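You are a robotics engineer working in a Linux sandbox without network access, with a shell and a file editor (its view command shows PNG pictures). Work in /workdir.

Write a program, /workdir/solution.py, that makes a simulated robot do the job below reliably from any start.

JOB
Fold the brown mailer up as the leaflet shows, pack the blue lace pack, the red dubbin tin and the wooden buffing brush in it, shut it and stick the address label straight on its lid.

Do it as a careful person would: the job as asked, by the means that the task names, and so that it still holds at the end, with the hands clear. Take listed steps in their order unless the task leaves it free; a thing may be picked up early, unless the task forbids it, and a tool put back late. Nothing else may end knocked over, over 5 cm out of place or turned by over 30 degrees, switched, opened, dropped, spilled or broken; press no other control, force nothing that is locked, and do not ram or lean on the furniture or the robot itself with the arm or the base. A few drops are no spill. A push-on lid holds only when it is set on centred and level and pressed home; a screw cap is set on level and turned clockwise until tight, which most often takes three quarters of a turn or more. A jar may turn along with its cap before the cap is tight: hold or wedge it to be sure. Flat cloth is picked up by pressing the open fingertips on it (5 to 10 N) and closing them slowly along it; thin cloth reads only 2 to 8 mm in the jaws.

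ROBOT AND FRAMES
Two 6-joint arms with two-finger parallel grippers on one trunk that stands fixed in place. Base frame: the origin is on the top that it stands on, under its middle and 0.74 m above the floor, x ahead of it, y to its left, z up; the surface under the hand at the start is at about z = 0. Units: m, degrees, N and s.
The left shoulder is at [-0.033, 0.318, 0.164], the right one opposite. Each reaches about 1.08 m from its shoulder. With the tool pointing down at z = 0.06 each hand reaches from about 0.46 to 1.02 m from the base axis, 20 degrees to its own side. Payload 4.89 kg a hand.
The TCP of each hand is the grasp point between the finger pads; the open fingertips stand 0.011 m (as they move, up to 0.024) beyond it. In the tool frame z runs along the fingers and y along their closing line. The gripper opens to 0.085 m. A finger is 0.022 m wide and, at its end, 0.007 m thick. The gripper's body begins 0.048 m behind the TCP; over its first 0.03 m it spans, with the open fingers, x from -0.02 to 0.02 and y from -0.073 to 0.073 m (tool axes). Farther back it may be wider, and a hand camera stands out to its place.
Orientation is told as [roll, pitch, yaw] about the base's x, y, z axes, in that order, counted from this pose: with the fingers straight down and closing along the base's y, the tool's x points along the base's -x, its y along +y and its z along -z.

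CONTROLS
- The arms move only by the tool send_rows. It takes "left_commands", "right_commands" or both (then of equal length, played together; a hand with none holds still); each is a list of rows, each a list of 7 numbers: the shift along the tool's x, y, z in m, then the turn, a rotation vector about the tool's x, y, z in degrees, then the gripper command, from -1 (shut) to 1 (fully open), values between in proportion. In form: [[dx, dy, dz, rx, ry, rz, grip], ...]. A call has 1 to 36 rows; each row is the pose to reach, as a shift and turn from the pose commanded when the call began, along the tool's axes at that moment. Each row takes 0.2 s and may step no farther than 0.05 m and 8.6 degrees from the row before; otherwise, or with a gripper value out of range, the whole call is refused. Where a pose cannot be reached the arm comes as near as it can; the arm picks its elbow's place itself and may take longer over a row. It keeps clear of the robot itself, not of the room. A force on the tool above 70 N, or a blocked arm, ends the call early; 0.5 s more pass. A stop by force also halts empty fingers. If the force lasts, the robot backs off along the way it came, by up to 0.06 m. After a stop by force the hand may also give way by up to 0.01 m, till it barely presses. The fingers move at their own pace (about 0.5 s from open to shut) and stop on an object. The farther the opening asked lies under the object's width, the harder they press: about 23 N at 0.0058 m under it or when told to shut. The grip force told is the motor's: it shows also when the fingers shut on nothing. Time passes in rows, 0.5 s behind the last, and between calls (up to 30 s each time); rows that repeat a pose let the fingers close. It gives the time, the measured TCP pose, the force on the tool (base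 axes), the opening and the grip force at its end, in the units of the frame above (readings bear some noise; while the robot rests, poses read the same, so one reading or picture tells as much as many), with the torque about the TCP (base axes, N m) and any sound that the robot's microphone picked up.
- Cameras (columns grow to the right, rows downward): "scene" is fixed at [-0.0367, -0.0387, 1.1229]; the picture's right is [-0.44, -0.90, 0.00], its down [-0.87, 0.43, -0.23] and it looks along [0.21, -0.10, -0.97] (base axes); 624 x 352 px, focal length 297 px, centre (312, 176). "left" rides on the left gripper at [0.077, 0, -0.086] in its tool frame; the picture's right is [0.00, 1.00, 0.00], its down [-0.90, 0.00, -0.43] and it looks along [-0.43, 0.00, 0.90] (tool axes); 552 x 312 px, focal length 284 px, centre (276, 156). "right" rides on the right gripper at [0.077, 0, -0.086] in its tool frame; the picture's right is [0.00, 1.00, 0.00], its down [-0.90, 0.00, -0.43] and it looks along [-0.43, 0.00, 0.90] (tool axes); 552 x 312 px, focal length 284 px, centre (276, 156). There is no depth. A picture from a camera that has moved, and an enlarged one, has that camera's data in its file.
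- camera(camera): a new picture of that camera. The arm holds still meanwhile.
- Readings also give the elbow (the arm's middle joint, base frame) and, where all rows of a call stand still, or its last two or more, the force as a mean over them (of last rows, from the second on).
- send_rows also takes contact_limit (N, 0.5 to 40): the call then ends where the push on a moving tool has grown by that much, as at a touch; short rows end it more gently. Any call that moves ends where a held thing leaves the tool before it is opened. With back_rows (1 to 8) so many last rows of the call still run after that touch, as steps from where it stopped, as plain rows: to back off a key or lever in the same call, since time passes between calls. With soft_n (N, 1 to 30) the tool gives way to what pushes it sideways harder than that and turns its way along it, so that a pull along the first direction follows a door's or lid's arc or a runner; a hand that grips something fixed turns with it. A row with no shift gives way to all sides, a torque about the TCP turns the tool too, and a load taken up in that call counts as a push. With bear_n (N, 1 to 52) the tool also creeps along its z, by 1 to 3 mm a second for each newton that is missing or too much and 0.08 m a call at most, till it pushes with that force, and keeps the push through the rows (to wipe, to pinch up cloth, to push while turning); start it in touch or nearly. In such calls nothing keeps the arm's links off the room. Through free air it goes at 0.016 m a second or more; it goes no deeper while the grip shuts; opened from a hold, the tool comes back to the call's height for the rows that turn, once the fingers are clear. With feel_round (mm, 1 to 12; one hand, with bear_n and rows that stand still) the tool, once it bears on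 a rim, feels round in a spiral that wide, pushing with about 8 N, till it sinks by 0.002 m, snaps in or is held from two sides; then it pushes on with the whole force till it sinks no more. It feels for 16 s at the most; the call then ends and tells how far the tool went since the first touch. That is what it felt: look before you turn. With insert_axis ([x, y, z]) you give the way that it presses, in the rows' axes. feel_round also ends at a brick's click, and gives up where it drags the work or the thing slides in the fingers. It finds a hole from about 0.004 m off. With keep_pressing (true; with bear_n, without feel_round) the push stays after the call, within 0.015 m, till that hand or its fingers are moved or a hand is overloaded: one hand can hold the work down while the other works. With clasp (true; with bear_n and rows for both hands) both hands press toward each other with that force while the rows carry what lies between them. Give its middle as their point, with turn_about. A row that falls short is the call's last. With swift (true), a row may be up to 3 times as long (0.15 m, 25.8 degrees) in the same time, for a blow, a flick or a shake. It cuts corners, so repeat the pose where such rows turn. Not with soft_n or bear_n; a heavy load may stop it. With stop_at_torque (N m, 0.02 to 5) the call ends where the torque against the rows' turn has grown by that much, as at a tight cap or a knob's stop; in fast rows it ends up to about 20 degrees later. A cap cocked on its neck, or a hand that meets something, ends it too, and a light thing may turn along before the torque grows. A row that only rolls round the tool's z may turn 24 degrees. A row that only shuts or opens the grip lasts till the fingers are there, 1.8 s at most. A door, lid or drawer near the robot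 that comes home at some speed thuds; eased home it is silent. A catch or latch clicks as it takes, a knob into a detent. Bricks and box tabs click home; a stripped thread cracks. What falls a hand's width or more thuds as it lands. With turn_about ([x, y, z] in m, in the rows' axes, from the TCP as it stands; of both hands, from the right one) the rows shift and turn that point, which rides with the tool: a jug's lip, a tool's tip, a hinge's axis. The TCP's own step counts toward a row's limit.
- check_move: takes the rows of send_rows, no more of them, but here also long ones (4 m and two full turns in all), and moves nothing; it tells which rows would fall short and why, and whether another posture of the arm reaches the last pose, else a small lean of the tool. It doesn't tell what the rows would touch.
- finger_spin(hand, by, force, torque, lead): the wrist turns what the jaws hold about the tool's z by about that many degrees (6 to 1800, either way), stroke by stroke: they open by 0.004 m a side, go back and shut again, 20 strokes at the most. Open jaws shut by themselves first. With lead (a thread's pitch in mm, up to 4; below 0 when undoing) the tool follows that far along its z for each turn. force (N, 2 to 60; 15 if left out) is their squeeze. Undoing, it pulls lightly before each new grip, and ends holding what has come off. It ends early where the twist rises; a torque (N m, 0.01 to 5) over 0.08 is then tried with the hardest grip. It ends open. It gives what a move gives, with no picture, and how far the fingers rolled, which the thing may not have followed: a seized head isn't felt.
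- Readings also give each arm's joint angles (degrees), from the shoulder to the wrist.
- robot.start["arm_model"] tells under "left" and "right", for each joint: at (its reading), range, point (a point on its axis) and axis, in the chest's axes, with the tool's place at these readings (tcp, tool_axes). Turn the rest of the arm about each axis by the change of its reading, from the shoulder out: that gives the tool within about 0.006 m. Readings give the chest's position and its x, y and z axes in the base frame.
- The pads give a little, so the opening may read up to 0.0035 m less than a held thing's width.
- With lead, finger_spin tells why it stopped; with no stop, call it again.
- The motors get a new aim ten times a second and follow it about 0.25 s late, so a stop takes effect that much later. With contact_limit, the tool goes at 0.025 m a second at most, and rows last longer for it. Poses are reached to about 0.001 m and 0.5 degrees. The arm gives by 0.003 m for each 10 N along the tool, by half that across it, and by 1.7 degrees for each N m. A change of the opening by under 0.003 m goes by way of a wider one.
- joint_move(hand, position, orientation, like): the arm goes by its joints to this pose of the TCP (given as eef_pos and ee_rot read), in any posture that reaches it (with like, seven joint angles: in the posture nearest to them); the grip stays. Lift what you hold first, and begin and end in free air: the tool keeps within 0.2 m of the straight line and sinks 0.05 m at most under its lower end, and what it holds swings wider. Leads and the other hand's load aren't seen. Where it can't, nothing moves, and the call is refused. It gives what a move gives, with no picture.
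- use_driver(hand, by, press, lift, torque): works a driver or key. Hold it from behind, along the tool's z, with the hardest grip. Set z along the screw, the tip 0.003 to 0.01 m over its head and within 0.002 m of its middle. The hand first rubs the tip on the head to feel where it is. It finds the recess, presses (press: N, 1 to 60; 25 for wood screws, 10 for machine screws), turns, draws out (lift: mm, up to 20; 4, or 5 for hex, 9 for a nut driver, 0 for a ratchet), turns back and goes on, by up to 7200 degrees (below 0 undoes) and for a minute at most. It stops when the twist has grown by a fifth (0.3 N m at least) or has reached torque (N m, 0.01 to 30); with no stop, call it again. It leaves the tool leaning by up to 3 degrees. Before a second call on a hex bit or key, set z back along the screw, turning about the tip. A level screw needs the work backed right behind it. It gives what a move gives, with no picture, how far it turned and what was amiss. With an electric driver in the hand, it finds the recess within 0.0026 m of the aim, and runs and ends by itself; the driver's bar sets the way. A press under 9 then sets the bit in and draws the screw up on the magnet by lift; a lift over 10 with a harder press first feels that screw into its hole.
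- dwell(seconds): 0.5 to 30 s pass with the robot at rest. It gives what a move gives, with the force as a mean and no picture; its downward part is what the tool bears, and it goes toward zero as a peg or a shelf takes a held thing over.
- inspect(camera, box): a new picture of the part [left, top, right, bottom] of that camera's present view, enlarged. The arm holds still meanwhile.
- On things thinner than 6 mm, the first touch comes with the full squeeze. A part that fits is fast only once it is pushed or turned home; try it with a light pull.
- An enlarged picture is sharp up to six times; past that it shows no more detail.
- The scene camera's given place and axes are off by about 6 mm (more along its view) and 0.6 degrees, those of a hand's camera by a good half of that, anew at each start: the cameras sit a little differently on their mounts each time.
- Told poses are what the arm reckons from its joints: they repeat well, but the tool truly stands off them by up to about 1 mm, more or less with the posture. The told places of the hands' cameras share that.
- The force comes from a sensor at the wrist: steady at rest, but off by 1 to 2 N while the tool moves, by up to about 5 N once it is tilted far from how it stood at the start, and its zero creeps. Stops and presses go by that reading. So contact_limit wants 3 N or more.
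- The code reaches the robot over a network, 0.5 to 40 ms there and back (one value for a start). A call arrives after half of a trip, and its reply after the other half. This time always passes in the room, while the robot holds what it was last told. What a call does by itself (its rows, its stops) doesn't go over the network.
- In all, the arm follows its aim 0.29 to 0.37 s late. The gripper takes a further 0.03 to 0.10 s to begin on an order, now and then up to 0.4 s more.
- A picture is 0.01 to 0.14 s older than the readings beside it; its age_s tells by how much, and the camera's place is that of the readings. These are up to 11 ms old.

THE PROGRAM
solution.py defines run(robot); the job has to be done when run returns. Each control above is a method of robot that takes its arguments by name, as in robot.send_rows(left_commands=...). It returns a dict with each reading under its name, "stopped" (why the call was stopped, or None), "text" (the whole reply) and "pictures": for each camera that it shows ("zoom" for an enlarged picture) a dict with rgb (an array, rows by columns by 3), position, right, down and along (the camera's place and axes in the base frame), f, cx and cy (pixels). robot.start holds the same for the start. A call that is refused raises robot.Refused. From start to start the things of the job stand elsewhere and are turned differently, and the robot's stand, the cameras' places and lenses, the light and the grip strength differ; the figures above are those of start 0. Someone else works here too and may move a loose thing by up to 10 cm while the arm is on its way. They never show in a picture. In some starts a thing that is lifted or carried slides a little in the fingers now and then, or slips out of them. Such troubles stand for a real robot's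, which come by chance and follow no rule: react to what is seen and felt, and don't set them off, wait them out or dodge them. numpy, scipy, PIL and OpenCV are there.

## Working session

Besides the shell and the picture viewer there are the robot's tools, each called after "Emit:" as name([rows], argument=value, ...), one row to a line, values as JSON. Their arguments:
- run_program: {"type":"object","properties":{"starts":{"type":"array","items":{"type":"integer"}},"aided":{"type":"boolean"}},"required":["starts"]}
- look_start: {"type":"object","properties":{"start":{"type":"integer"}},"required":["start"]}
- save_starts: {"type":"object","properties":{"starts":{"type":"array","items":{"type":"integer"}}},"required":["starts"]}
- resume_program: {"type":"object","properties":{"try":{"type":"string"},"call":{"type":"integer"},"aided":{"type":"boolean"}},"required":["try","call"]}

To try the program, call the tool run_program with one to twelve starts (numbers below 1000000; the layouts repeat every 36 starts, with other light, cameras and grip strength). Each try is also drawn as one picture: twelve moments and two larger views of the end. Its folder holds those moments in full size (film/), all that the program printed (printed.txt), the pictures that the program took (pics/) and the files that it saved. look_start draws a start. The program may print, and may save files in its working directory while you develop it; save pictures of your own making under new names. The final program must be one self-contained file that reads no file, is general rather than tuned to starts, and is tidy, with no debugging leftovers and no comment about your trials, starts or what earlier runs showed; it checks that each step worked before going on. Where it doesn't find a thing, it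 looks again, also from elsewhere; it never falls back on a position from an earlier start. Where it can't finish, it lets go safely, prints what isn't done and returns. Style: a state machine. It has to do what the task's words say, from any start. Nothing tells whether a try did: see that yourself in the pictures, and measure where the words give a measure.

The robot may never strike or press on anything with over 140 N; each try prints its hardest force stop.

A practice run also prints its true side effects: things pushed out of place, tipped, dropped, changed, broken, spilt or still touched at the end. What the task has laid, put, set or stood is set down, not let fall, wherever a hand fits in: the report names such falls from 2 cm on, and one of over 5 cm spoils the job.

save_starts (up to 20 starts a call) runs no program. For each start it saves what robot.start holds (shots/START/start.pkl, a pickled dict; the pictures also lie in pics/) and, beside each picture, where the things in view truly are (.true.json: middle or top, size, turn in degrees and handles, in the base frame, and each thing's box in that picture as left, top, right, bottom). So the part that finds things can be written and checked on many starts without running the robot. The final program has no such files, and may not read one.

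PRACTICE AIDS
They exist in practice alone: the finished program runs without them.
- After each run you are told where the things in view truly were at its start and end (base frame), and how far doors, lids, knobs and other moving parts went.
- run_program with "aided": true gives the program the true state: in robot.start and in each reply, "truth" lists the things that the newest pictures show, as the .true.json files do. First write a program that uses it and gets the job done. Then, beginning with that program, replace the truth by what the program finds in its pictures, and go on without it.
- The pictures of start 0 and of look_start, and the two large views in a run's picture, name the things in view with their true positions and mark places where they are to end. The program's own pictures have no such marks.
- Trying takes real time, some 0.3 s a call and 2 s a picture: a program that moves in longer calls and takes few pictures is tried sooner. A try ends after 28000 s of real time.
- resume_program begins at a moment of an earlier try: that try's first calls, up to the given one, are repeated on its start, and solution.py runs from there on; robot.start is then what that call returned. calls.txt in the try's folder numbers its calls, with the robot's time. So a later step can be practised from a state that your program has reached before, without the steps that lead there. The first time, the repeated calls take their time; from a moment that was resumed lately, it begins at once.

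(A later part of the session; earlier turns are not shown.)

```bash
cd /workdir; cat src/a_geom.py
```

```text
"""Fold the mailer, pack the three goods, shut it and stick the label on.

Lengths are in mm and angles in degrees, except in the calls to the robot.
The mailer's frame has its origin under the middle of its floor, x to its
right and y toward its lid.
"""
import contextlib
import copy
import functools
import itertools
import re

import cv2
import numpy as np
from scipy import ndimage, sparse
from scipy.optimize import least_squares
from scipy.sparse.csgraph import dijkstra
from scipy.spatial.transform import Rotation


class Trouble(Exception):
    """A step did not go as it should."""


class Moved(Trouble):
    """A thing is not where it was when the step was planned."""


class Cramped(Trouble):
    """The arms have too little room for what was planned."""


class Lost(Trouble):
    """A thing is not found anywhere."""


# --------------------------------------------------------------------------
# Poses
# --------------------------------------------------------------------------

X, Y, Z = np.eye(3)
DOWN = np.diag([-1.0, 1.0, -1.0])
FLIP_X = np.diag([-1.0, 1.0, 1.0, 1.0])
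FLIP_Y = np.diag([1.0, -1.0, 1.0, 1.0])


def sin(degrees):
    return np.sin(np.radians(degrees))


def cos(degrees):
    return np.cos(np.radians(degrees))


def atan2(y, x):
    return np.degrees(np.arctan2(y, x))


def wrap(degrees, period=360.0):
    return (degrees + period / 2) % period - period / 2


def norm(v):
    return np.sqrt(np.einsum("...i,...i", v, v))


def heading(degrees):
    return np.array([cos(degrees), sin(degrees), 0.0])


def rot(axis, degrees):
    """Rotation matrices about one unit axis."""
    x, y, z = axis
    cross = np.array([(0, -z, y), (z, 0, -x), (-y, x, 0)], float)
    angle = np.asarray(degrees, float)[..., None, None]
    return np.eye(3) + sin(angle) * cross + (1 - cos(angle)) * (cross @ cross)


def pose(place=(0, 0, 0), axes=np.eye(3)):
    T = np.zeros(np.broadcast_shapes(np.shape(place)[:-1], np.shape(axes)[:-2]) + (4, 4))
    T[..., :3, :3], T[..., :3, 3], T[..., 3, 3] = axes, place, 1
    return T


def lying(x, y, yaw, z=0.0):
    """The pose of something level."""
    return pose(np.stack(np.broadcast_arrays(x, y, z), -1), rot(Z, yaw))


def spot_of(T):
    """x, y and yaw of something level."""
    return np.stack([T[..., 0, 3], T[..., 1, 3], atan2(T[..., 1, 0], T[..., 0, 0])], -1)


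def hinge(point, axis, degrees):
    """A turn about an axis through a point."""
    R = rot(axis, degrees)
    return pose(point - R @ np.asarray(point, float), R)


inv = np.linalg.inv


def apply(T, points):
    points = np.asarray(points, float)
    if points.ndim == 1:
        return T[..., :3, :3] @ points + T[..., :3, 3]
    return points @ np.swapaxes(T[..., :3, :3], -1, -2) + T[..., None, :3, 3]


def shifted(T, shift):
    return pose(shift) @ T


def turn_between(A, B):
    return Rotation.from_matrix(A[:3, :3].T @ B[:3, :3]).as_rotvec(degrees=True)


def blend(A, B, share):
    turn = Rotation.from_rotvec(share * turn_between(A, B), degrees=True).as_matrix()
    return pose(A[:3, 3] + share * (B[:3, 3] - A[:3, 3]), A[:3, :3] @ turn)


# --------------------------------------------------------------------------
# The arms
# --------------------------------------------------------------------------

HANDS = ("left", "right")
OTHER = {"left": "right", "right": "left"}
OPEN = 85.0
SHOULDER = np.array([60.0, -420.0, 164.0])  # the left arm mirrors the right one
UPPER_ARM, FOREARM, WRIST_ASIDE, WRIST, HAND = 425.0, 392.0, 134.0, 100.0, 242.0
JOINT_RANGE = np.array([[-165, 165], [-60, 108], [18, 160], [-60, 200], [18, 162], [-171, 171]], float)

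# The arm as a chain of balls (radius, place), from its foot to its fingertips.
ARM = ([(66, dict(shoulder=1, up=d)) for d in (-120, -50, 15)]
       + [(60, dict(shoulder=1, aside=d)) for d in (80, 155)]
       + [(52, dict(shoulder=1, aside=138, upper=d)) for d in (75, 145, 215, 285, 355)]
       + [(57, dict(elbow=1, aside=d)) for d in (140, 80, 15)]
       + [(42, dict(elbow=1, fore=d)) for d in (60, 115, 170, 225, 280, 335)]
       + [(r, dict(wrist=1, aside=d)) for r, d in ((56, -147), (52, -100), (45, -50))]
       + [(42, dict(wrist=1, ahead=d)) for d in (-8, 45)]
       + [(r, dict(tcp=1, x=x, z=z)) for r, x, z in
          ((42, 0, -262), (42, 0, -235), (41, 0, -205), (40, 0, -175), (40, 0, -140), (39, 0, -105), (34, 0, -72),
           (20, 81, -94), (13, 55, -110), (24, -42, -93))]
       + [ball for s in (1, -1) for ball in
          ((21, dict(tcp=1, y=43 * s, pad=0.24 * s, z=-66)), (22, dict(tcp=1, y=30 * s, pad=0.56 * s, z=-35)),
           (16, dict(tcp=1, y=8 * s, pad=s, tip=1, z=-32)), (12, dict(tcp=1, y=3 * s, pad=s, tip=1, z=-11)))])
ARM_RADII = np.float32([radius for radius, _ in ARM])
WARY_RADII = ARM_RADII + np.repeat(np.float32([36, 10, 22, 36, 24, 8, 0, 3, 0]), (1, 2, 7, 1, 2, 7, 2, 4, 16))
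TRUNK, FOREARM_BALLS = slice(0, 10), slice(13, 20)
MOVING, LINKS, WRIST_ON, GRIPPER = slice(3, None), slice(3, 28), slice(19, None), slice(28, None)


def finger_length(gap):
    """How far the fingertips stand beyond the TCP at this opening."""
    return 24.2 - 57 * (0.996 - np.sqrt(1 - (np.asarray(gap) / 114 - 0.0906) ** 2))


def tool(tip, camera, lean=0.0, toward=0.0, gap=0.0):
    """The TCP pose with the fingertips at tip, the camera on the side of the
    heading `camera`, and the hand leaning toward the heading `toward`."""
    axes = rot(heading(toward + 90), lean) @ rot(Z, camera - 180) @ DOWN
    return pose(np.asarray(tip, float) - finger_length(gap) * axes[:, 2], axes)


def joints(hand, T, slack=0.0):
    """Joint angles for TCP poses; NaN where they are out of range by more than the slack."""
    if hand == "left":
        T = FLIP_Y @ T @ FLIP_Y
    wrist = T[..., :3, 3] - HAND * T[..., :3, 2] - SHOULDER
    with np.errstate(invalid="ignore"):
        out = np.sqrt(wrist[..., 0] ** 2 + wrist[..., 1] ** 2 - WRIST_ASIDE ** 2)
        q1 = wrap(atan2(wrist[..., 1], wrist[..., 0]) - atan2(WRIST_ASIDE, out))
        axes = rot(Z, -q1) @ T[..., :3, :3]
        q5 = np.degrees(np.arccos(-axes[..., 1, 2]))
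        pitch = atan2(-axes[..., 0, 2], -axes[..., 2, 2])
        r, h = out - WRIST * cos(pitch), wrist[..., 2] + WRIST * sin(pitch)
        q3 = np.degrees(np.arccos((r * r + h * h - UPPER_ARM ** 2 - FOREARM ** 2) / (2 * UPPER_ARM * FOREARM)))
        q2 = atan2(r, h) - atan2(FOREARM * sin(q3), UPPER_ARM + FOREARM * cos(q3))
        roll = np.swapaxes(rot(Y, pitch) @ rot(X, q5 - 90) @ DOWN, -1, -2) @ axes
        q = np.stack([q1, q2, q3, wrap(q2 + q3 - pitch - 100) + 100, q5, atan2(roll[..., 1, 0], roll[..., 0, 0])], -1)
        within = ((q > JOINT_RANGE[:, 0] - slack) & (q < JOINT_RANGE[:, 1] + slack)).all(-1) & (out > 70 - 5 * slack)
    return np.where(within[..., None], q, np.nan)


def outreach(q):
    """How far the wrist is out from the shoulder's axis. Over that axis the robot loses track of the posture."""
    return UPPER_ARM * sin(q[..., 1]) + FOREARM * sin(q[..., 1] + q[..., 2]) + WRIST * cos(q[..., 1] + q[..., 2] - q[..., 3])


def arm_shape(hand, q, gap):
    """The TCP poses and the middles of the arm's balls at these joint angles."""
    swing = rot(Z, q[..., 0])
    aside = swing @ Y
    upper, fore = swing @ rot(Y, q[..., 1]) @ Z, swing @ rot(Y, q[..., 1] + q[..., 2]) @ Z
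    pitched = swing @ rot(Y, q[..., 1] + q[..., 2] - q[..., 3])
    ahead = pitched @ X
    axes = pitched @ rot(X, q[..., 4] - 90) @ DOWN @ rot(Z, q[..., 5])
    elbow = SHOULDER + UPPER_ARM * upper + 7 * aside
    wrist = elbow + FOREARM * fore + 127 * aside
    tcp = wrist + WRIST * ahead + HAND * axes[..., 2]
    half, tip = np.asarray(gap)[..., None] / 2, finger_length(gap)[..., None]
    x, y, z = np.moveaxis(axes, -1, 0)
    parts = dict(shoulder=SHOULDER, elbow=elbow, wrist=wrist, tcp=tcp, up=Z, aside=aside, upper=upper, fore=fore,
                 ahead=ahead, x=x, y=y, z=z, pad=half * y, tip=tip * z)
    weights = np.float32([[place.get(name, 0) for name in parts] for _, place in ARM])
    T, balls = pose(tcp, axes), weights @ np.stack(np.broadcast_arrays(*parts.values()), -2, dtype=np.float32)
    if hand == "left":
        T, balls = FLIP_Y @ T @ FLIP_Y, balls * np.float32([1, -1, 1])
    return T, balls


def ball_gap(a, a_radii, b, b_radii):
    """The least distance between two sets of balls."""
    gaps = a @ np.swapaxes(-2 * b, -1, -2)
    gaps += np.einsum("...i,...i", a, a)[..., :, None] + 1
    gaps += np.einsum("...i,...i", b, b)[..., None, :]
    np.sqrt(gaps, out=gaps)
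    gaps -= np.float32(a_radii[:, None] + b_radii)
    return gaps.min((-1, -2))


def arms_gap(a, b):
    """How far two arms are from where the robot would stop them; it keeps more berth than they need."""
    return ball_gap(a, WARY_RADII, b, WARY_RADII)


def own_gap(balls):
    """How far an arm is from where the robot would stop it short of itself."""
    return np.minimum(*(ball_gap(balls[..., a, :], WARY_RADII[a], balls[..., b, :], WARY_RADII[b])
                        for a, b in ((TRUNK, WRIST_ON), (FOREARM_BALLS, GRIPPER))))


def key_balls(hand, keys):
    return arm_shape(hand, joints(hand, np.array([T for T, _ in keys]), 8), np.array([gap for _, gap in keys]))[1]


RESTS = np.array([(swing, *bend, 90, 0) for swing in range(-140, 101, 20) for bend in ((-21, 106, 85), (-5, 94, 89))], float)
FAR_OFF = np.full((len(ARM), 3), 3000, np.float32)
FEET = {"left": SHOULDER[:2] * (1, -1), "right": SHOULDER[:2]}
```

```bash
cd /workdir; sed -n 1,175p src/d_plan.py; grep -n "def find_route" -A62 src/d_plan.py
```

```text
# --------------------------------------------------------------------------
# Planning
# --------------------------------------------------------------------------

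SNUG, TIGHT, ROOMY = -2.0, 6.0, 30.0  # clearances: the least at need, the least as a rule, and one that is ample
MAST = [Box(np.eye(4), (-48, -48, 0), (48, 48, 70)), Box(np.eye(4), (-95, -32, 65), (85, 32, 118)),
        Box(pose((0, 0, 100), rot(Y, -9.6)), (-44, -22, 0), (22, 22, 1000))]
CEILING = 690.0  # the arms stay under any shelf over the table
ARM_FOOT, MAST_FOOT, SHOULDER_SWEEP = 70.0, 50.0, 222.0  # radii

# The feeder's frame is under the middle of its label, and the leaflet's under the middle of its lower edge.
BOARD_TOP, FEEDER_TOP, LEAFLET_FACE = 9.0, 75.3, pose(axes=rot(X, 60.5))
BLOCKS = {
    "leaflet": Box(LEAFLET_FACE, (-210, -80, -170), (210, 305, 0)),
    "board": Box(np.eye(4), (-70, -135, 0), (70, 135, 29)),
    "feeder": Box(np.eye(4), (-60, -16, 0), (60, 95, FEEDER_TOP)),
    "label": Box(np.eye(4), (-50, -47, -7), (50, 46, 1)),
    **{name: Box(np.eye(4), (-x / 2, -y / 2, 0), (x / 2, y / 2, z)) for name, (x, y, z) in GOODS.items()},
}


def inside(bounds, points):
    """How far points are inside the lowest and highest x and y."""
    x, y = points[..., 0], points[..., 1]
    (x0, y0), (x1, y1) = np.float32(bounds)
    return np.minimum(np.minimum(x - x0, x1 - x), np.minimum(y - y0, y1 - y))


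class Room:
    """What is known of the things on the table."""

    def __init__(self):
        self.mailer = None
        self.folds, self.angles = {}, {}  # what the steps so far have done, and the creases' angles as last seen
        self.frames, self.blocks = {}, {}  # of the other things, by name
        self.table = np.zeros((2, 2))  # its lowest and highest x and y
        self.walls = np.zeros((2, 2))  # the same for the space that the arms may use
        self.tight = TIGHT  # it grows where the robot won't go as near as that, and shrinks where nothing else fits
        self.shunned = []  # (a step's name, a spot where it has failed, the cost of trying there again)
        self.headroom = 0.0  # the hands keep above this while the table is not known

    def put(self, name, spot):
        """Notes where a thing is."""
        if name == "mailer":
            self.mailer = lying(*spot[:3])
            return
        self.frames[name] = lying(*spot, self.level_at(spot) if name in GOODS else FEEDER_TOP * (name == "label"))
        self.blocks[name] = BLOCKS[name].moved(self.frames[name])
        if name == "feeder":
            self.put("label", spot)

    def level_at(self, spot):
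        """The height of what a loose thing lies on here: the mailer's floor, the board or the table."""
        for frame, half, level in ((self.mailer, (95, 59), CARD), (self.frames["board"], (70, 135), BOARD_TOP)):
            if (np.abs(apply(inv(frame), (*spot[:2], 0))[:2]) < half).all():
                return level
        return 0.0

    def card(self, as_seen=False):
        """The mailer's blocks: with room for its lid's sway, or else just as it was seen."""
        if self.mailer is None:
            return []
        if as_seen:
            return mailer_boxes(self.mailer, [{**self.folds, **self.angles}], (0,))
        strays = {name: angle for name, angle in self.angles.items() if abs(angle - self.folds.get(name, 0)) > 12}
        return mailer_boxes(self.mailer, [self.folds, {**self.folds, **strays}])

    def arm_gap(self, balls, ignore=()):
        """An arm's distance from itself, the walls, the table and all that stands on it but the mailer."""
        boxes = MAST + [box for name, box in self.blocks.items() if name not in ignore]
        gaps = np.minimum(box_distance(boxes, balls), inside(self.walls, balls))
        heights = balls[..., LINKS, 2]
        gaps[..., LINKS] = np.minimum(gaps[..., LINKS], np.minimum(heights, CEILING - heights))
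        if self.headroom:
            gaps[..., WRIST_ON] = np.minimum(gaps[..., WRIST_ON], balls[..., WRIST_ON, 2] - self.headroom)
        return np.nan_to_num(np.minimum(own_gap(balls), (gaps - ARM_RADII)[..., MOVING].min(-1)), nan=-np.inf)

    def travel_gap(self, hand, q, gap, other, boxes, load=None):
        """The clearance of an arm on its way, with a load (balls in the tool's frame, radius)."""
        T, balls = arm_shape(hand, q, gap)
        moving, radii = balls[..., MOVING, :], ARM_RADII[MOVING]
        clear = np.minimum(np.minimum(self.arm_gap(balls), arms_gap(balls, other)), outreach(q) - 45)
        clear = np.minimum(clear, np.minimum(box_gap(boxes, moving, radii), (moving[..., 2] - radii).min(-1)))
        if load is not None:
            held, radii = np.float32(apply(T, load[0])), np.full(len(load[0]), load[1])
            boxes = boxes + MAST + list(self.blocks.values())
            for each in (box_gap(boxes, held, radii), ball_gap(held, radii, other, ARM_RADII),
                         ball_gap(held, radii, balls[..., :19, :], ARM_RADII[:19]), (held[..., 2] - radii).min(-1),
                         inside(self.table, held).min(-1)):
                clear = np.minimum(clear, each)
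        return clear

    def on_table(self, frames, points, margin):
        return (inside(self.table, apply(frames, points)) > margin).all(-1)

    def off_table(self, frames, points, margin):
        return (inside(self.table, apply(frames, points)) < -margin).all(-1)

    def steady(self, frames, rim):
        return self.on_table(frames, rim.mean(0)[None], 45)

    def mailer_gap(self, frames, rim, held=False):
        """For the mailer at each of these frames: its clearance, and how much of
        it lies flat in the slit under the robot's feet."""
        points = np.float32(apply(frames, rim))
        x, y, raised = points[..., 0], points[..., 1], rim[:, 2] > 2 * CARD
        feet = np.minimum(np.hypot(x - SHOULDER[0], np.abs(y) + SHOULDER[1]) - ARM_FOOT, np.hypot(x, y) - MAST_FOOT)
        gap = box_distance(self.blocks.values(), points).min(-1)
        gap = np.minimum(np.where(gap > 0, gap + 5, -10), inside(self.walls, points).min(-1))
        if raised.any():
            gap = np.minimum(gap, np.minimum(feet[..., raised], box_distance(MAST[1:], points[..., raised, :]) - 1).min(-1))
        borne = self.on_table(frames, np.zeros((1, 3)), 15) & (held | self.steady(frames, rim))
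        return np.where(borne, gap, -np.inf), (feet <= 5).mean(-1)

    def swings_freely(self, hand, frames, rim):
        """Whether an arm's shoulder can swing past the mailer, at each of these frames."""
        tall = apply(frames, rim[rim[:, 2] > 95])[..., :2]
        return (norm(tall - FEET[hand]) > SHOULDER_SWEEP + self.tight).all(-1)

    def rests(self):
        """Each arm's balls in those of its resting postures for which there is room."""
        shapes = {hand: arm_shape(hand, RESTS, OPEN)[1] for hand in HANDS}
        fits = {hand: self.arm_gap(shapes[hand]) > TIGHT for hand in HANDS}
        return {hand: shapes[hand][fits[hand]][:1 if fits[hand][:10].all() else None] for hand in HANDS}

    def leeway(self, hand, balls):
        """For each row of an arm's shapes: its clearance from the other arm, where that rests best."""
        clear = np.full(len(balls), -np.inf)
        for rest in self.rests[OTHER[hand]]:
            rows = clear < ROOMY
            clear[rows] = np.maximum(clear[rows], arms_gap(balls[rows], rest).min(1))
        return clear


def stroke_balls(room, hand, frames, keys, boxes=(), ignore=(), slack=0.0):
    """An arm's balls along keys, given in each of these frames, and its least clearance.
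    The blocks `boxes`, given in the same frame as the keys, count for all but the gripper."""
    balls = np.zeros((len(frames), len(keys), len(ARM), 3), np.float32)
    clear = np.full(len(frames), -np.inf)
    if not len(frames):
        return balls, clear
    q = joints(hand, frames[:, None] @ np.array([T for T, _ in keys]), slack)
    reached = np.isfinite(q).all((1, 2)) & (np.abs(np.diff(q, axis=1)) < 100).all((1, 2))
    if reached.any():
        balls[reached] = shape = arm_shape(hand, q[reached], np.array([gap for _, gap in keys]))[1]
        local = apply(np.float32(inv(frames[reached]))[:, None], shape[..., LINKS, :])
        clear[reached] = np.minimum(room.arm_gap(shape, ignore), box_gap(boxes, local, ARM_RADII[LINKS])).min(1)
    return balls, clear


def thinned(keys):
    """The keys that differ enough from the one before to be worth checking."""
    kept = keys[:1]
    for T, gap in keys[1:]:
        if norm(apply(T, [(0, 0, 0), (80, 0, -HAND)]) - apply(kept[-1][0], [(0, 0, 0), (80, 0, -HAND)])).max() > 35:
            kept.append((T, gap))
    return kept + keys[-1:]


def cramp(clear, least):
    """The cost of a small clearance, in mm of dragging."""
    return np.where(clear >= least, np.interp(clear, (0, 18, ROOMY), (600, 144, 0)), np.inf)


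class Way:
    """A step with the hands chosen for it and their strokes."""

    def __init__(self, step, hand, work, helps):
        self.step, self.hand, self.helper, self.work, self.helps = step, hand, OTHER[hand], work, helps
        self.legs, self.begun, self.taken = work.legs, False, None  # taken: the legs by which the hand got its load


510:def find_route(gap_at, start, goal, berth):
511-    """Joint angles from start to goal that keep clear, or None. Two trees are grown toward each other."""
512-    ends = np.array([start, goal])
513-    end_gaps = gap_at(ends)
514-    scale = np.array([1, 1, 1, 0.6, 0.6, 0.25])
515-
516-    def clear_part(a, b):
517-        line = joint_line(a, b)
518-        wanted = np.minimum((end_gaps - 2 + berth / 44 * norm((line[:, None] - ends) * scale)).min(1), berth)
519-        return line[:np.argmin(np.append(gap_at(line) >= wanted, False))]
520-
521-    def joined(a, b):
522-        return len(clear_part(a, b)) == len(joint_line(a, b))
523-
524-    def grow(tree, target):
525-        branch = min(tree, key=lambda each: norm((each[-1] - target) * scale))
526-        part = clear_part(branch[-1], target)
527-        if len(part) > 1:
528-            tree.append(branch + [part[-1]])
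529-        return len(part) > 1
530-
531-    chance = np.random.default_rng(0)
532-    trees = [[start]], [[goal]]
533-    for attempt in range(250):
534-        if joined(trees[0][-1][-1], trees[1][-1][-1]):
535-            break
536-        spread = min(10 + attempt / 2, 50) * chance.normal(size=6)
537-        target = np.clip(start + chance.uniform() * (goal - start) + spread - (0, 10, 5, 0, 0, 0), *JOINT_RANGE.T)
538-        if grow(trees[attempt % 2], target):
539-            grow(trees[1 - attempt % 2], trees[attempt % 2][-1][-1])
540-    else:
541-        return None
542-    corners = trees[0][-1] + trees[1][-1][::-1]
543-    route = np.vstack([joint_line(a, b) for a, b in zip(corners, corners[1:])])
544-    for _ in range(60 * (len(corners) > 2)):
545-        i, j = np.sort(chance.integers(len(route), size=2))
546-        if joined(route[i], route[j]):
547-            route = np.vstack([route[:i], joint_line(route[i], route[j]), route[j + 1:]])
548-    return route
```

```bash
cd /workdir; cat src/h_job.py
```

```text
# --------------------------------------------------------------------------
# The job, as a state machine
# --------------------------------------------------------------------------

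TRIES = 8  # setbacks in a row after which the job is given up
PAPER = 0.15  # the least that the fingers' gap reads with the label between them
TASKS = {"left inner wall": "fold up the left side", "right inner wall": "fold up the right side",
         **{name: f"pack the {name}" for name in GOODS},
         "lid": "shut the mailer", "label": "stick the label on", "smoothing": "press the label down"}


class Job:
    """Each state is a method that returns the next one:

    survey -> plan -> (drag -> plan) -> one of the steps -> verify -> plan ... -> finish

    A Trouble in any of them leads to recover, which frees the hands and goes back to survey,
    verify or plan, or on to finish where it has come too often."""

    def __init__(self, robot):
        self.robot, self.room = robot, Room()
        self.rig = Rig(robot, self.room)
        self.eyes = Eyes(self.rig, self.room)
        self.itinerary, self.way, self.haul, self.tried = [], None, None, None
        self.surveyed, self.hauls_made, self.setbacks, self.label_spot = False, 0, 0, None
        self.steps = {"front wall": self.front_wall, "lift lid": self.lift_lid, "back wall": self.back_wall,
                      "ears": self.ears, "side": self.side, "pack": self.pick, "wing": self.wing, "shut": self.shut,
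                      "label": self.peel, "smooth": self.smooth}

    def run(self):
        state = self.survey
        while state:
            try:
                state = state()
            except (Trouble, self.robot.Refused, ValueError, LookupError) as trouble:
                print(f"{state.__name__}: {trouble}")
                self.note(trouble)
                state = self.recover if self.setbacks < 3 * TRIES else self.finish

    def note(self, trouble):
        room = self.room
        self.setbacks += TRIES if isinstance(trouble, Lost) else 1
        room.tight += 4 * isinstance(trouble, Cramped)
        if self.tried and not isinstance(trouble, Moved):
            cost = 1000 if isinstance(trouble, Cramped) else 200 * bool(self.tried.helps)
            room.shunned.append((self.tried.name, spot_of(room.mailer), cost))
        self.tried = None

    # ---- Parts that the states share

    def placed(self, keys):
        return [(self.room.mailer @ T, gap) for T, gap in keys]

    def play(self, hand, keys, speed=80.0, **options):
        return self.rig.move({hand: self.placed(keys)}, speed, **options)

    def arrive(self, strokes, alone=False):
        self.rig.travel({hand: self.placed(stroke.keys()) for hand, stroke in strokes.items()}, alone)

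    def take_hold(self, hand, stroke, force=25.0):
        self.play(hand, stroke.legs["come"])
        if "on" in stroke.legs:
            self.rig.press(hand, self.placed(stroke.legs["on"])[0], force)
        if "shut" in stroke.legs:
            self.rig.fingers(hand, 0)

    def let_go(self, hand, stroke):
        if "shut" in stroke.legs:
            self.rig.fingers(hand, stroke.legs["leave"][0][1])
        self.play(hand, stroke.legs["leave"], 150)

    def begin(self, job="hold", force=25.0):
        """Both hands come to the mailer and the helper takes hold. Returns the working hand and its legs."""
        way = self.way
        self.arrive({way.helper: way.helps[job], way.hand: way.work})
        self.eyes.check_mailer()
        self.take_hold(way.helper, way.helps[job], force)
        self.eyes.check_mailer(**{"front wall": 90} if "shut" in way.helps[job].legs else {})
        self.rig.rehearse(way.hand, self.placed(way.work.keys(way.step.helps[job][1])))
        way.begun = True
        return way.hand, way.legs

    def deliver(self):
        """Takes what the hand holds to the mailer, also where that has been moved meanwhile."""
        way, room = self.way, self.room
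        for _ in range(3):
            self.arrive({way.hand: way.work})
            before = spot_of(room.mailer)
            self.eyes.find_mailer()
            if spot_distance(spot_of(room.mailer), before) < 12:
                return
            refit = rate_step(room, [way.step.only(way.work)], room.mailer[None], 0)[1][0]
            if refit is None:
                break
            way.helps = refit.helps
        raise Moved("the mailer has moved")

    def end(self):
        self.let_go(self.way.helper, self.way.helps["hold"])
        return self.verify

    # ---- The states

    def survey(self):
        self.eyes.survey()
        self.surveyed = True
        return self.plan

    def plan(self):
        room = self.room
        stage = next((steps for steps in (folding_steps, packing_steps, closing_steps) if steps(room, room.folds)), None)
        if stage is None:
            return self.finish
        expected = spot_of(room.mailer)
        self.eyes.find_mailer()
        afresh = not self.itinerary or spot_distance(spot_of(room.mailer), expected) > 25
        if afresh:
            self.itinerary = plan_stage(room, stage)
        result, aim = self.itinerary[0]
        steps = [step for step in stage(room, room.folds) if result in (None, step.result)]
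        self.haul, self.way = plan_step(room, steps, 900 if self.hauls_made else 400, aim)
        if self.haul:
            return self.drag
        if self.way:
            self.hauls_made, self.tried = 0, self.way.step
            return self.steps[self.way.step.name]
        if afresh and room.tight <= SNUG:
            raise Trouble("there is no room for the hands")
        self.itinerary, room.tight = [], room.tight - 4 * afresh
        return self.plan

    def drag(self):
        rig, (hand, stroke, frames) = self.rig, self.haul
        self.hauls_made += 1
        if self.hauls_made > 16:
            raise Trouble("the mailer does not come to where there is room")
        over, gap = stroke.keys()[0]
        rig.travel({hand: [(frame @ over, gap) for frame in frames]})
        self.eyes.check_mailer()
        if "push" in stroke.legs:
            self.play(hand, stroke.legs["come"])
            on, held = self.placed(stroke.legs["on"])[0], stroke.legs["push"][0][0]
            level = 0.0 if self.room.folds else rig.feel(hand, on) + 1
            poses = [shifted(T, level * Z) for T in (on[0], *(frames @ held))]
        elif stroke.only_presses():
            self.take_hold(hand, stroke, 16)
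            places = apply(frames, stroke.bears[0])
            poses = shifted(rig.aim[hand], (places[1:] - places[0]) / CREEP)
        else:
            self.take_hold(hand, stroke)
            poses = frames[1:] @ inv(self.room.mailer) @ rig.aim[hand]
        keys = [(T, 0.0 if "shut" in stroke.legs else gap) for T in poses]
        try:
            if stroke.only_presses():
                rig.slide(hand, keys, 14)
            else:
                rig.move({hand: keys}, 85)
        finally:
            self.room.put("mailer", spot_of(rig.aim[hand] @ inv(poses[-1]) @ frames[-1]))
            self.let_go(hand, stroke)
        return self.plan

    def front_wall(self):
        def play(name, speed):
            rig.move({hand: [(shifted(T, shift), gap) for T, gap in self.placed(legs[name])]}, speed)

        rig, (hand, legs) = self.rig, self.begin(force=42)
        self.play(hand, legs["come"])
        inward, shift = self.room.mailer[:3, 1], rig.feel(hand, self.placed(legs["on"])[0]) * Z
        play("off", 70)
        for _ in range(4):
            shift += 0.7 * inward - 0.5 * Z
            play("aside", 70)
            free = rig.force(hand)
            play("lift", 12)
            if (free - rig.force(hand)) @ inward > 4:
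                break
        play("fold", 50)
        rig.dwell(8)
        play("leave", 100)
        return self.end()

    def lift_lid(self):
        helper, hold, tip = self.way.helper, self.way.helps["hold"], self.way.helps.get("tip")
        hand, legs = self.begin("tip" if tip else "hold")
        if tip:
            self.play(helper, tip.legs["tip"], 30)
        self.play(hand, legs["come"] + legs["rest"])
        if tip:
            self.play(helper, tip.legs["shut"], 30)
            self.let_go(helper, tip)
            self.arrive({helper: hold}, alone=True)
            self.take_hold(helper, hold)
        self.play(hand, legs["lift"], 125)
        self.rig.dwell(5)
        self.play(hand, legs["leave"], 150)
        return self.end()

    def back_wall(self):
        hand, legs = self.begin()
        self.play(hand, legs["come"] + legs["fold"], 120)
        self.rig.dwell(11)
        self.play(hand, legs["leave"], 150)
        return self.end()

    def ears(self):
        hand, legs = self.begin()
        self.play(hand, legs["come"] + legs["sweep"] + legs["leave"], 125)
        return self.end()

    def side(self):
        (hand, legs), helper, hold = self.begin(), self.way.helper, self.way.helps["hold"]
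        self.play(hand, legs["come"], 130)
        if "under" in legs:
            self.play(helper, hold.legs["tip"], 30)
            self.play(hand, legs["under"], 125)
            self.play(helper, hold.legs["shut"], 30)
        self.play(hand, legs["lift"], 125)
        self.play(hand, legs["curl"] + legs["roll"], 40)
        return self.latch

    def latch(self):
        """The fingers bring the tabs over their slots, and the palm presses them home."""
        rig, hand, legs = self.rig, self.way.hand, self.way.legs
        for gap in (8.0, 6.0, 4.0):
            self.play(hand, legs["squeeze"], 10)
            rig.fingers(hand, gap)
            rig.press(hand, (self.placed(legs["home"])[0][0], gap), 28)
            rig.move({hand: [(rig.at(hand), gap)]})
            rig.fingers(hand, 30)
            self.play(hand, legs["leave"][:1])
            if "click" in rig.heard:
                break
        self.play(hand, legs["leave"][1:], 150)
        return self.end()

    def pick(self):
        rig, room, way = self.rig, self.room, self.way
        hand, (name,) = way.hand, way.step.result
        fetch, (width, length, height) = way.work.fetch.changed(inv(room.frames[name])), GOODS[name]
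        for _ in range(2):
            rig.travel({hand: fetch.changed(room.frames[name]).keys() + self.placed(way.work.keys())})
            if self.eyes.find_thing(name, 2.5) > 20:
                raise Moved(f"the {name} has moved")
        fingertips = apply(room.frames[name] @ fetch.legs["come"][-1][0], dots((-12, 12), (-width / 2 - 22, width / 2 + 22), 20))
        ledge = max(room.level_at(tip) for tip in fingertips) - room.frames[name][2, 3]
        way.taken = fetch.changed(shifted(room.frames[name], max(ledge - 3, 0) * Z)).legs
        rig.travel({hand: way.taken["come"] + self.placed(way.work.keys())})
        way.begun = True
        rig.move({hand: way.taken["come"][:-1]}, 80)
        touched = rig.move({hand: way.taken["come"][-1:]}, 20, contact_limit=7)
        if touched or self.setbacks < TRIES / 2 and not self.eyes.sees_in_place(name, hand):
            raise Moved(f"the {name} is not between the fingers")
        if not rig.grip(hand, width):
            raise Trouble(f"the fingers did not shut on the {name}")
        middles = [(0, y, height / 2) for y in np.linspace(-1, 1, 3) * (length - width) / 2]
        rig.loads[hand] = apply(inv(goods_grip(name)), middles), 28
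        del room.blocks[name]
        rig.move({hand: way.taken["leave"]}, 80)
        return self.stow

    def stow(self):
        rig, way = self.rig, self.way
        hand, legs, (name,) = way.hand, way.legs, way.step.result
        self.deliver()
        if rig.squeeze(hand) < 3:
            raise Trouble(f"the {name} has slipped out")
        self.play(hand, legs["come"], 70)
        self.play(hand, legs["down"], 25, contact_limit=8)
        rig.unload(hand)
        self.room.frames[name] = self.room.mailer @ pose((*PACKED_AT[name], CARD))
        rig.fingers(hand, legs["leave"][0][1])
        self.play(hand, legs["leave"][1:], 80)
        return self.verify

    def wing(self):
        hand, legs = self.begin()
        self.play(hand, legs["fold"], 70)
        self.rig.dwell(4)
        self.play(hand, legs["leave"], 100)
        return self.end()

    def shut(self):
        rig, (hand, legs) = self.rig, self.begin()
        self.play(hand, legs["take"], 120)
        rig.fingers(hand, 0)
        self.play(hand, legs["crease"], 40)
        rig.dwell(2)
        self.play(hand, legs["ease"], 60)
        rig.fingers(hand, 30)
        for name, speed in (("over", 120), ("guide", 45), ("close", 40)):
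            self.play(hand, legs[name], speed)
        self.play(hand, legs["home"][:-1], 60)
        rig.press(hand, self.placed(legs["home"])[-1], 15)
        rig.dwell(4)
        self.play(hand, legs["leave"], 100)
        return self.end()

    def peel(self):
        rig, room, way = self.rig, self.room, self.way
        hand, fetch = way.hand, way.work.fetch.changed(inv(room.frames["label"]))
        self.eyes.look_at(apply(room.frames["feeder"], FIGURES["feeder"].marks), 220, [hand])
        if self.eyes.find_thing("feeder", 1.8) > 12:
            raise Moved("the feeder has moved")
        peel = fetch.changed(room.frames["label"])
        rig.travel({hand: peel.keys() + self.placed(way.work.keys())})
        self.eyes.check_feeder(hand)
        rig.rehearse(hand, peel.keys())
        rig.move({hand: peel.legs["come"]}, 60)
        rig.fingers(hand, 0)
        rig.move({hand: peel.legs["peel"]}, 30)
        rig.move({hand: peel.legs["leave"]}, 80)
        if rig.opening(hand) < PAPER:
            raise Trouble("the fingers did not get the label")
        way.begun, way.taken = True, peel.legs
        rig.loads[hand] = apply(inv(fetch.legs["come"][-1][0]), dots((-25, 25), (-22, 22), -10)), 38
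        return self.stick

    def stick(self):
        way = self.way
        self.deliver()
        self.rig.unload(way.hand)
        self.play(way.hand, way.legs["come"] + way.legs["lay"], 45, settle=2)
        if self.rig.try_travel({way.helper: self.placed(way.helps["hold"].keys())}, alone=True):
            self.take_hold(way.helper, way.helps["hold"], 15)
        self.play(way.hand, way.legs["free"], 15)
        self.play(way.hand, way.legs["leave"], 25)
        self.rig.back_off(way.helper, 0)
        return self.verify

    def smooth(self):
        rig, hand, legs = self.rig, self.way.hand, self.way.legs
        self.arrive({hand: self.way.work})
        self.eyes.check_mailer()
        for T, gap in self.placed(legs["dabs"]):
            rig.move({hand: [(shifted(T, 14 * Z), gap)]}, 60, settle=2)
            rig.press(hand, (T, gap), 12)
            rig.move({hand: [(shifted(T, 14 * Z), gap)]})
        self.play(hand, legs["leave"])
        return self.verify

    def verify(self):
        room, step, self.way = self.room, self.way.step, None
        if step.name == "pack":
            worked = self.eyes.sees_packed(*step.result)
        elif step.name == "ears":
            worked = self.eyes.sees_ears_in(step.result)
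        elif step.name in ("label", "smooth"):
            self.label_spot = self.eyes.find_stuck_label()
            worked = self.label_spot is not None
        else:
            worked = self.eyes.sees_folded(step.result) and (step.name != "side" or "click" in self.rig.heard)
        if not worked:
            raise Trouble(f"the step '{step.name}' did not work")
        room.folds.update(step.result)
        for name in step.result:
            room.blocks.pop(name, None)
        self.itinerary, self.setbacks, self.tried, self.rig.heard = self.itinerary[1:], 0, None, ""
        room.tight = min(room.tight, TIGHT) if self.itinerary else TIGHT
        return self.plan

    def recover(self):
        way, self.itinerary, self.hauls_made = self.way, [], 0
        if self.rig.loads:
            self.put_back(way)
        for wider, hand in itertools.product((16, 0), (way.hand, way.helper) if way else HANDS):
            self.rig.back_off(hand, wider)
        if self.setbacks >= TRIES:
            return self.finish
        return self.verify if way and way.begun else self.plan if self.surveyed else self.survey

    def put_back(self, way):
        """What the hand still holds is set down where it was taken, or else straight below."""
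        rig, hand, (name,) = self.rig, way.hand, way.step.result
        holds = rig.squeeze(hand) > 3
        if holds:
            rig.try_travel({hand: way.taken["leave"]})
        rig.unload(hand)
        if name in GOODS:
            self.room.put(name, spot_of(rig.aim[hand] @ inv(goods_grip(name))))
            self.eyes.seen_as[name] = FIGURES[name]
        if holds:
            rig.nudge(hand, (way.taken["come"][-1][0][2, 3] - rig.aim[hand][2, 3]) * Z, contact_limit=6)

    def finish(self):
        undone = [task for flag, task in TASKS.items() if flag not in self.room.folds]
        if self.label_spot and abs(self.label_spot[2]) > 5:
            undone.append(f"set the label straight (it is {abs(self.label_spot[2]):.0f} degrees off)")
        print("Not done: " + "; ".join(undone) if undone else "The parcel is packed, shut and labelled.")


def run(robot):
    Job(robot).run()
```

```bash
cd /workdir/dev; cat stops.py | head -60; cat data.py | head -50
```

```text
from lib import *
from data import *
import sys
for run in sys.argv[1:]:
    seen=set()
    for i,r in enumerate(replies(run)):
        for k,v in r.items():
            if 'out of reach' in k or 'fall short' in k:
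                if 'left_eef_pos' not in r: print(run,i,k[:5],'check',v[:150]); continue
                if v in seen: continue
                seen.add(v); h=k.split()[0]
                Q={a:joints(a,at(r,a),20) for a in HANDS}; B={a:arm_shape(a,Q[a],1000*r[a+'_finger_gap'])[1] for a in HANDS}
                o=B[OTHER[h]] if 'other' in v else B[h]
                D=norm(B[h][:,None]-o)-ARM_RADII[:,None]-ARM_RADII
                if 'other' not in v:
                    M=np.ones_like(D,bool); M[19:,:10]=False; M[28:,13:20]=False; D[M]=999
                a,b=np.unravel_index(D.argmin(),D.shape)
                print(run,i,h,v[v.find(':')+15:],'gap %.0f'%D.min(),a,b,'mast %.0f'%box_gap(MAST,B[h],ARM_RADII),Q[h].round(),Q[OTHER[h]].round())
import pickle,glob,numpy as np,cv2
from PIL import Image
def load(run):
    d='/workdir/runs/%s/'%run; L=pickle.load(open(d+'log.pkl','rb'))
    P=sorted(glob.glob(d+'pics/*.png'))
    for i,e in enumerate(L):
        e['i']=i; e['pic']['rgb']=np.array(Image.open(d+'pics/000_%s.png'%e['cam'] if i<3 else P[i]).convert('RGB'))
    return L
def sheet(ims,cols,w,labels=None,name='m'):
    T=[]
    for k,im in enumerate(ims):
        t=cv2.resize(np.ascontiguousarray(im),(w,int(w*ims[0].shape[0]/ims[0].shape[1])),interpolation=cv2.INTER_AREA)
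        if labels: cv2.putText(t,str(labels[k]),(2,12),0,0.45,(255,255,0),1)
        T.append(t)
    while len(T)%cols: T.append(T[0]*0)
    Image.fromarray(np.vstack([np.hstack(T[k:k+cols]) for k in range(0,len(T),cols)])).save('/workdir/pics/%s.png'%name)
RUNS=['071_start%d'%n for n in (1,2,5,9,20,29,4,10,19,23,27,28)]
def replies(run):
    f=open('/workdir/runs/%s/replies.pkl'%run,'rb'); L=[]
    while True:
        try: L.append(pickle.load(f))
        except EOFError: return L
def at(r,h):
    from lib import Rotation,DOWN,pose
    return pose(1000*np.array(r[h+'_eef_pos']),Rotation.from_euler('xyz',r[h+'_ee_rot'],degrees=True).as_matrix()@DOWN)
```

```bash
cd /workdir; sed -n 1,175p src/g_eyes.py
```

```text
# --------------------------------------------------------------------------
# Looking
# --------------------------------------------------------------------------

MAST_BALLS = np.vstack([np.linspace((0, 0, 100), (-167, 0, 1086), 41),
                        [(0, 0, 25), (-55, 0, 90), (0, 0, 90), (55, 0, 90)]])
MAST_RADII = np.array([24] * 41 + [54, 44, 38, 38])
BESIDE_LENS = np.array([place.get("x", 0) <= 0 for _, place in ARM])
SPRING = {"lid": 10, "outer wall": 12, "wall": 25, "wing": 25}  # by how much a crease may stay open
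ROUND_A_FOOT = ((120, 200), (400, 250), (330, 680), (50, 800), (-200, 280))


def patch(x, y, radius):
    return np.array([(x, y, 0) + radius * share * heading(way) for way in range(0, 360, 45) for share in (0.4, 1)])


class Looker:
    """Takes pictures, and takes a hand's camera to where it sees a place."""

    def __init__(self, rig, room):
        self.rig, self.room, pictures = rig, room, rig.reading["pictures"]
        self.lenses = {name: Lens(name, picture) for name, picture in pictures.items()}
        self.mounts = {name: inv(self.carrier(name)) @ camera_pose(picture) for name, picture in pictures.items()}
        self.moment, self.newest = rig.reading, {name: self.view_of(name, pictures[name]) for name in pictures}

    def carrier(self, camera):
        return self.rig.at(camera) if camera in HANDS else np.eye(4)

    def obstacles(self, camera, **arms):
        """The robot's balls and their radii, as they stand in a camera's way."""
        arms = {**{hand: self.rig.balls(hand) for hand in HANDS}, **arms}
        kept = {hand: BESIDE_LENS | (hand != camera) for hand in HANDS}
        return (np.vstack([MAST_BALLS] + [arms[hand][kept[hand]] for hand in HANDS]),
                np.concatenate([MAST_RADII] + [ARM_RADII[kept[hand]] for hand in HANDS]))

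    def view_of(self, camera, picture):
        return View(self.lenses[camera], picture, *self.obstacles(camera))

    def view(self, camera):
        """What a camera sees now."""
        if self.moment is not self.rig.reading:
            self.moment, self.newest = self.rig.reading, {}
        if camera not in self.newest:
            self.newest[camera] = self.view_of(camera, self.rig.robot.camera(camera=camera)["pictures"][camera])
        return self.newest[camera]

    def share_seen(self, camera, carrier, points, **arms):
        eye = carrier @ self.mounts[camera]
        framed = self.lenses[camera].frames(apply(inv(eye), points))
        return np.mean(framed & ~hidden(eye[:3, 3], points, *self.obstacles(camera, **arms)))

    def views_of(self, points, cameras=("scene", *HANDS)):
        """Views by the cameras that see some of the points from where they are."""
        return [self.view(camera) for camera in cameras if self.share_seen(camera, self.carrier(camera), points) > 0.08]

    def look_at(self, points, distance, hands=HANDS, unlike=(), past=(), aslant=False):
        """Takes a free hand's camera to a clear view of the points that is unlike the given views
        and goes past the blocks `past`. Returns a list with that view, or an empty one."""
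        rig, middle, options = self.rig, points.mean(0), []
        aims = list(itertools.product(range(0, 360, 20), (-25, -12, 0, 15), (1, 0.8, 1.25)))
        for hand in (hand for hand in hands if hand not in rig.loads):
            poses = np.array([tool((0, 0, 0), camera, lean, camera) for camera, lean, _ in aims])
            eyes = poses @ self.mounts[hand]
            poses = shifted(poses, middle - eyes[:, :3, 3] - distance * np.array(aims)[:, 2:] * eyes[:, :3, 2])
            q = joints(hand, poses)
            reached = np.flatnonzero(np.isfinite(q).all(1))
            for k in reached[self.room.travel_gap(hand, q[reached], OPEN, FAR_OFF, self.room.card()) > 20]:
                balls, eye, (_, lean, share) = arm_shape(hand, q[k], OPEN)[1], poses[k] @ self.mounts[hand], aims[k]
                cost = 10 * (15 - lean) if aslant else 2 * abs(lean + 15)
                cost += 300 * abs(share - 1) + np.abs(q[k] - rig.angles(hand)).max() / 2
                cost += 150 * (arms_gap(balls, rig.balls(OTHER[hand])) < TIGHT)
                cost -= 600 * self.share_seen(hand, poses[k], points, **{hand: balls})
                cost += 600 * np.mean(box_distance(past, np.linspace(points, eye[:3, 3], 20)[2:]).min(0) < 8)
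                cost += sum(5 * max(80 - norm(turn_between(eye, view.told)), 0) for view in unlike)
                options.append((cost, hand, poses[k]))
        for _, hand, T in sorted(options, key=lambda option: option[0])[:12:3]:
            if any(rig.try_travel({hand: [(T, OPEN)]}, alone) for alone in (True, False)):
                return [self.view(hand)]
        return []


def best_match(figure, views, low, high, guess, spread):
    """The best fit of a figure anywhere between two corners, or None."""
    fits = [(Fit(figure, views, [*spot, *guess[3:]], spread), score)
            for spot, score in (locate(figure, views, low, high) if views else []) if score > 0.25 * figure.shown]
    fits = [(fit.share + score, fit) for fit, score in fits if fit.share > figure.least_share]
    return max(fits, key=lambda pair: pair[0])[1] if fits else None


def feeder_body(views, spot):
    return Fit(FEEDER_BODY, views, spot, (2, 2, 1), (10, 6, 4))


def right_way_round(fit):
    """The feeder's label is nearly square: only its body tells which way it faces."""
    if fit.figure is not FIGURES["feeder"]:
        return fit
    fits = [Fit(fit.figure, fit.views, fit.state + (0, 0, turn), ROUGH) for turn in (0, 90, 180, 270)]
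    return max(fits, key=lambda each: feeder_body(each.views, each.state).share)


class Eyes(Looker):
    """Keeps what is known of the room up to date."""

    def __init__(self, rig, room):
        super().__init__(rig, room)
        self.seen_as = dict(FIGURES)  # the figure by which each thing was last found

    def survey(self):
        """Looks all round the robot, with the hands high and only over what has been seen to be table."""
        room, views = self.room, [self.view(camera) for camera in self.lenses]
        balls, radii = self.obstacles("scene")
        low = balls[:, 2] < CEILING
        taken = np.vstack([balls[low, :2] + s * (radii[low, None] + 12) for s in (1, -1)])
        room.headroom = 280.0
        self.find_bounds(views, taken)
        looks = [(hand, x, s * y) for hand, s in zip(HANDS, (1, -1)) for x, y in ROUND_A_FOOT]
        for look in 2 * looks:
            if look in looks and inside(room.table, np.array(look[1:])) > -330:
                for view in self.look_at(patch(*look[1:], 150), 520, look[:1]):
                    views.append(view)
                    looks.remove(look)
                    self.find_bounds(views, taken)
        views.append(self.view("scene"))
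        self.find_bounds(views, taken)
        spots = {name: self.discover(name, figure, views) for name, figure in FIGURES.items()}
        for name, spot in spots.items():
            room.put(name, spot)
        room.headroom = 0.0
        self.find_bounds(views, taken)
        self.calibrate(views)
        self.find_bounds(views, taken)
        close = [view for view in views if view.lens.name in HANDS]
        for name, spot in spots.items():
            if name != "mailer":
                room.put(name, right_way_round(Fit(FIGURES[name], close, spot, ROUGH)).state)
        known = [face for name, spot in spots.items() for face in FIGURES[name].faces(spot)]
        room.blocks.update(clutter(close, room.table, known + [box.corners() for box in room.blocks.values()]))

    def find_bounds(self, views, taken):
        """The arms may use the space over the table, that which they took at first,
        and that on the side which the leaflet faces, where one stands to read it."""
        room = self.room
        for lens in self.lenses.values():
            lens.balance([view for view in views if view.lens is lens])
        room.table = table_extent([view for view in views if view.lens.balanced])
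        free = np.vstack([taken, room.table + (0 if room.headroom else [[-25], [25]])])
        leaflet = best_match(FIGURES["leaflet"], views, *room.table, np.zeros(3), ROUGH)
        if leaflet:
            free = np.vstack([free, 1000 * np.round(heading(leaflet.state[2] - 90)[:2])])
        room.walls = np.array([free.min(0), free.max(0)])

    def discover(self, name, figure, views):
        """A thing's spot, from the views so far or else from new ones."""
        fit = best_match(figure, views, *self.room.table, np.zeros(3), ROUGH)
        fit = fit or best_match(figure, [view for view in views if view.lens.name in HANDS], *self.room.table,
                                np.zeros(3), ROUGH)
        return (fit or self.find(name, figure, locate(figure, views, *self.room.table)[0][0], ROUGH, 10)).state

    def calibrate(self, survey):
        """Learns how the cameras sit on their mounts, from views of the flat blank."""
        room, figure, lenses = self.room, FIGURES["mailer"], list(self.lenses.values())
        for _ in range(3):
            views = []
            for hand, distance in itertools.product(HANDS, (380, 260, 320)):
                own = [view for view in views if view.lens.name == hand]
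                views += self.look_at(apply(room.mailer, patch(0, 60, 170)), distance, [hand], own)
            views.append(self.view("scene"))
            fit = self.find("mailer", figure, spot_of(room.mailer), ROUGH, 10)
            stayed = spot_distance(fit.state, spot_of(room.mailer)) < 15
            room.put("mailer", fit.state)
            if stayed:
                break
```

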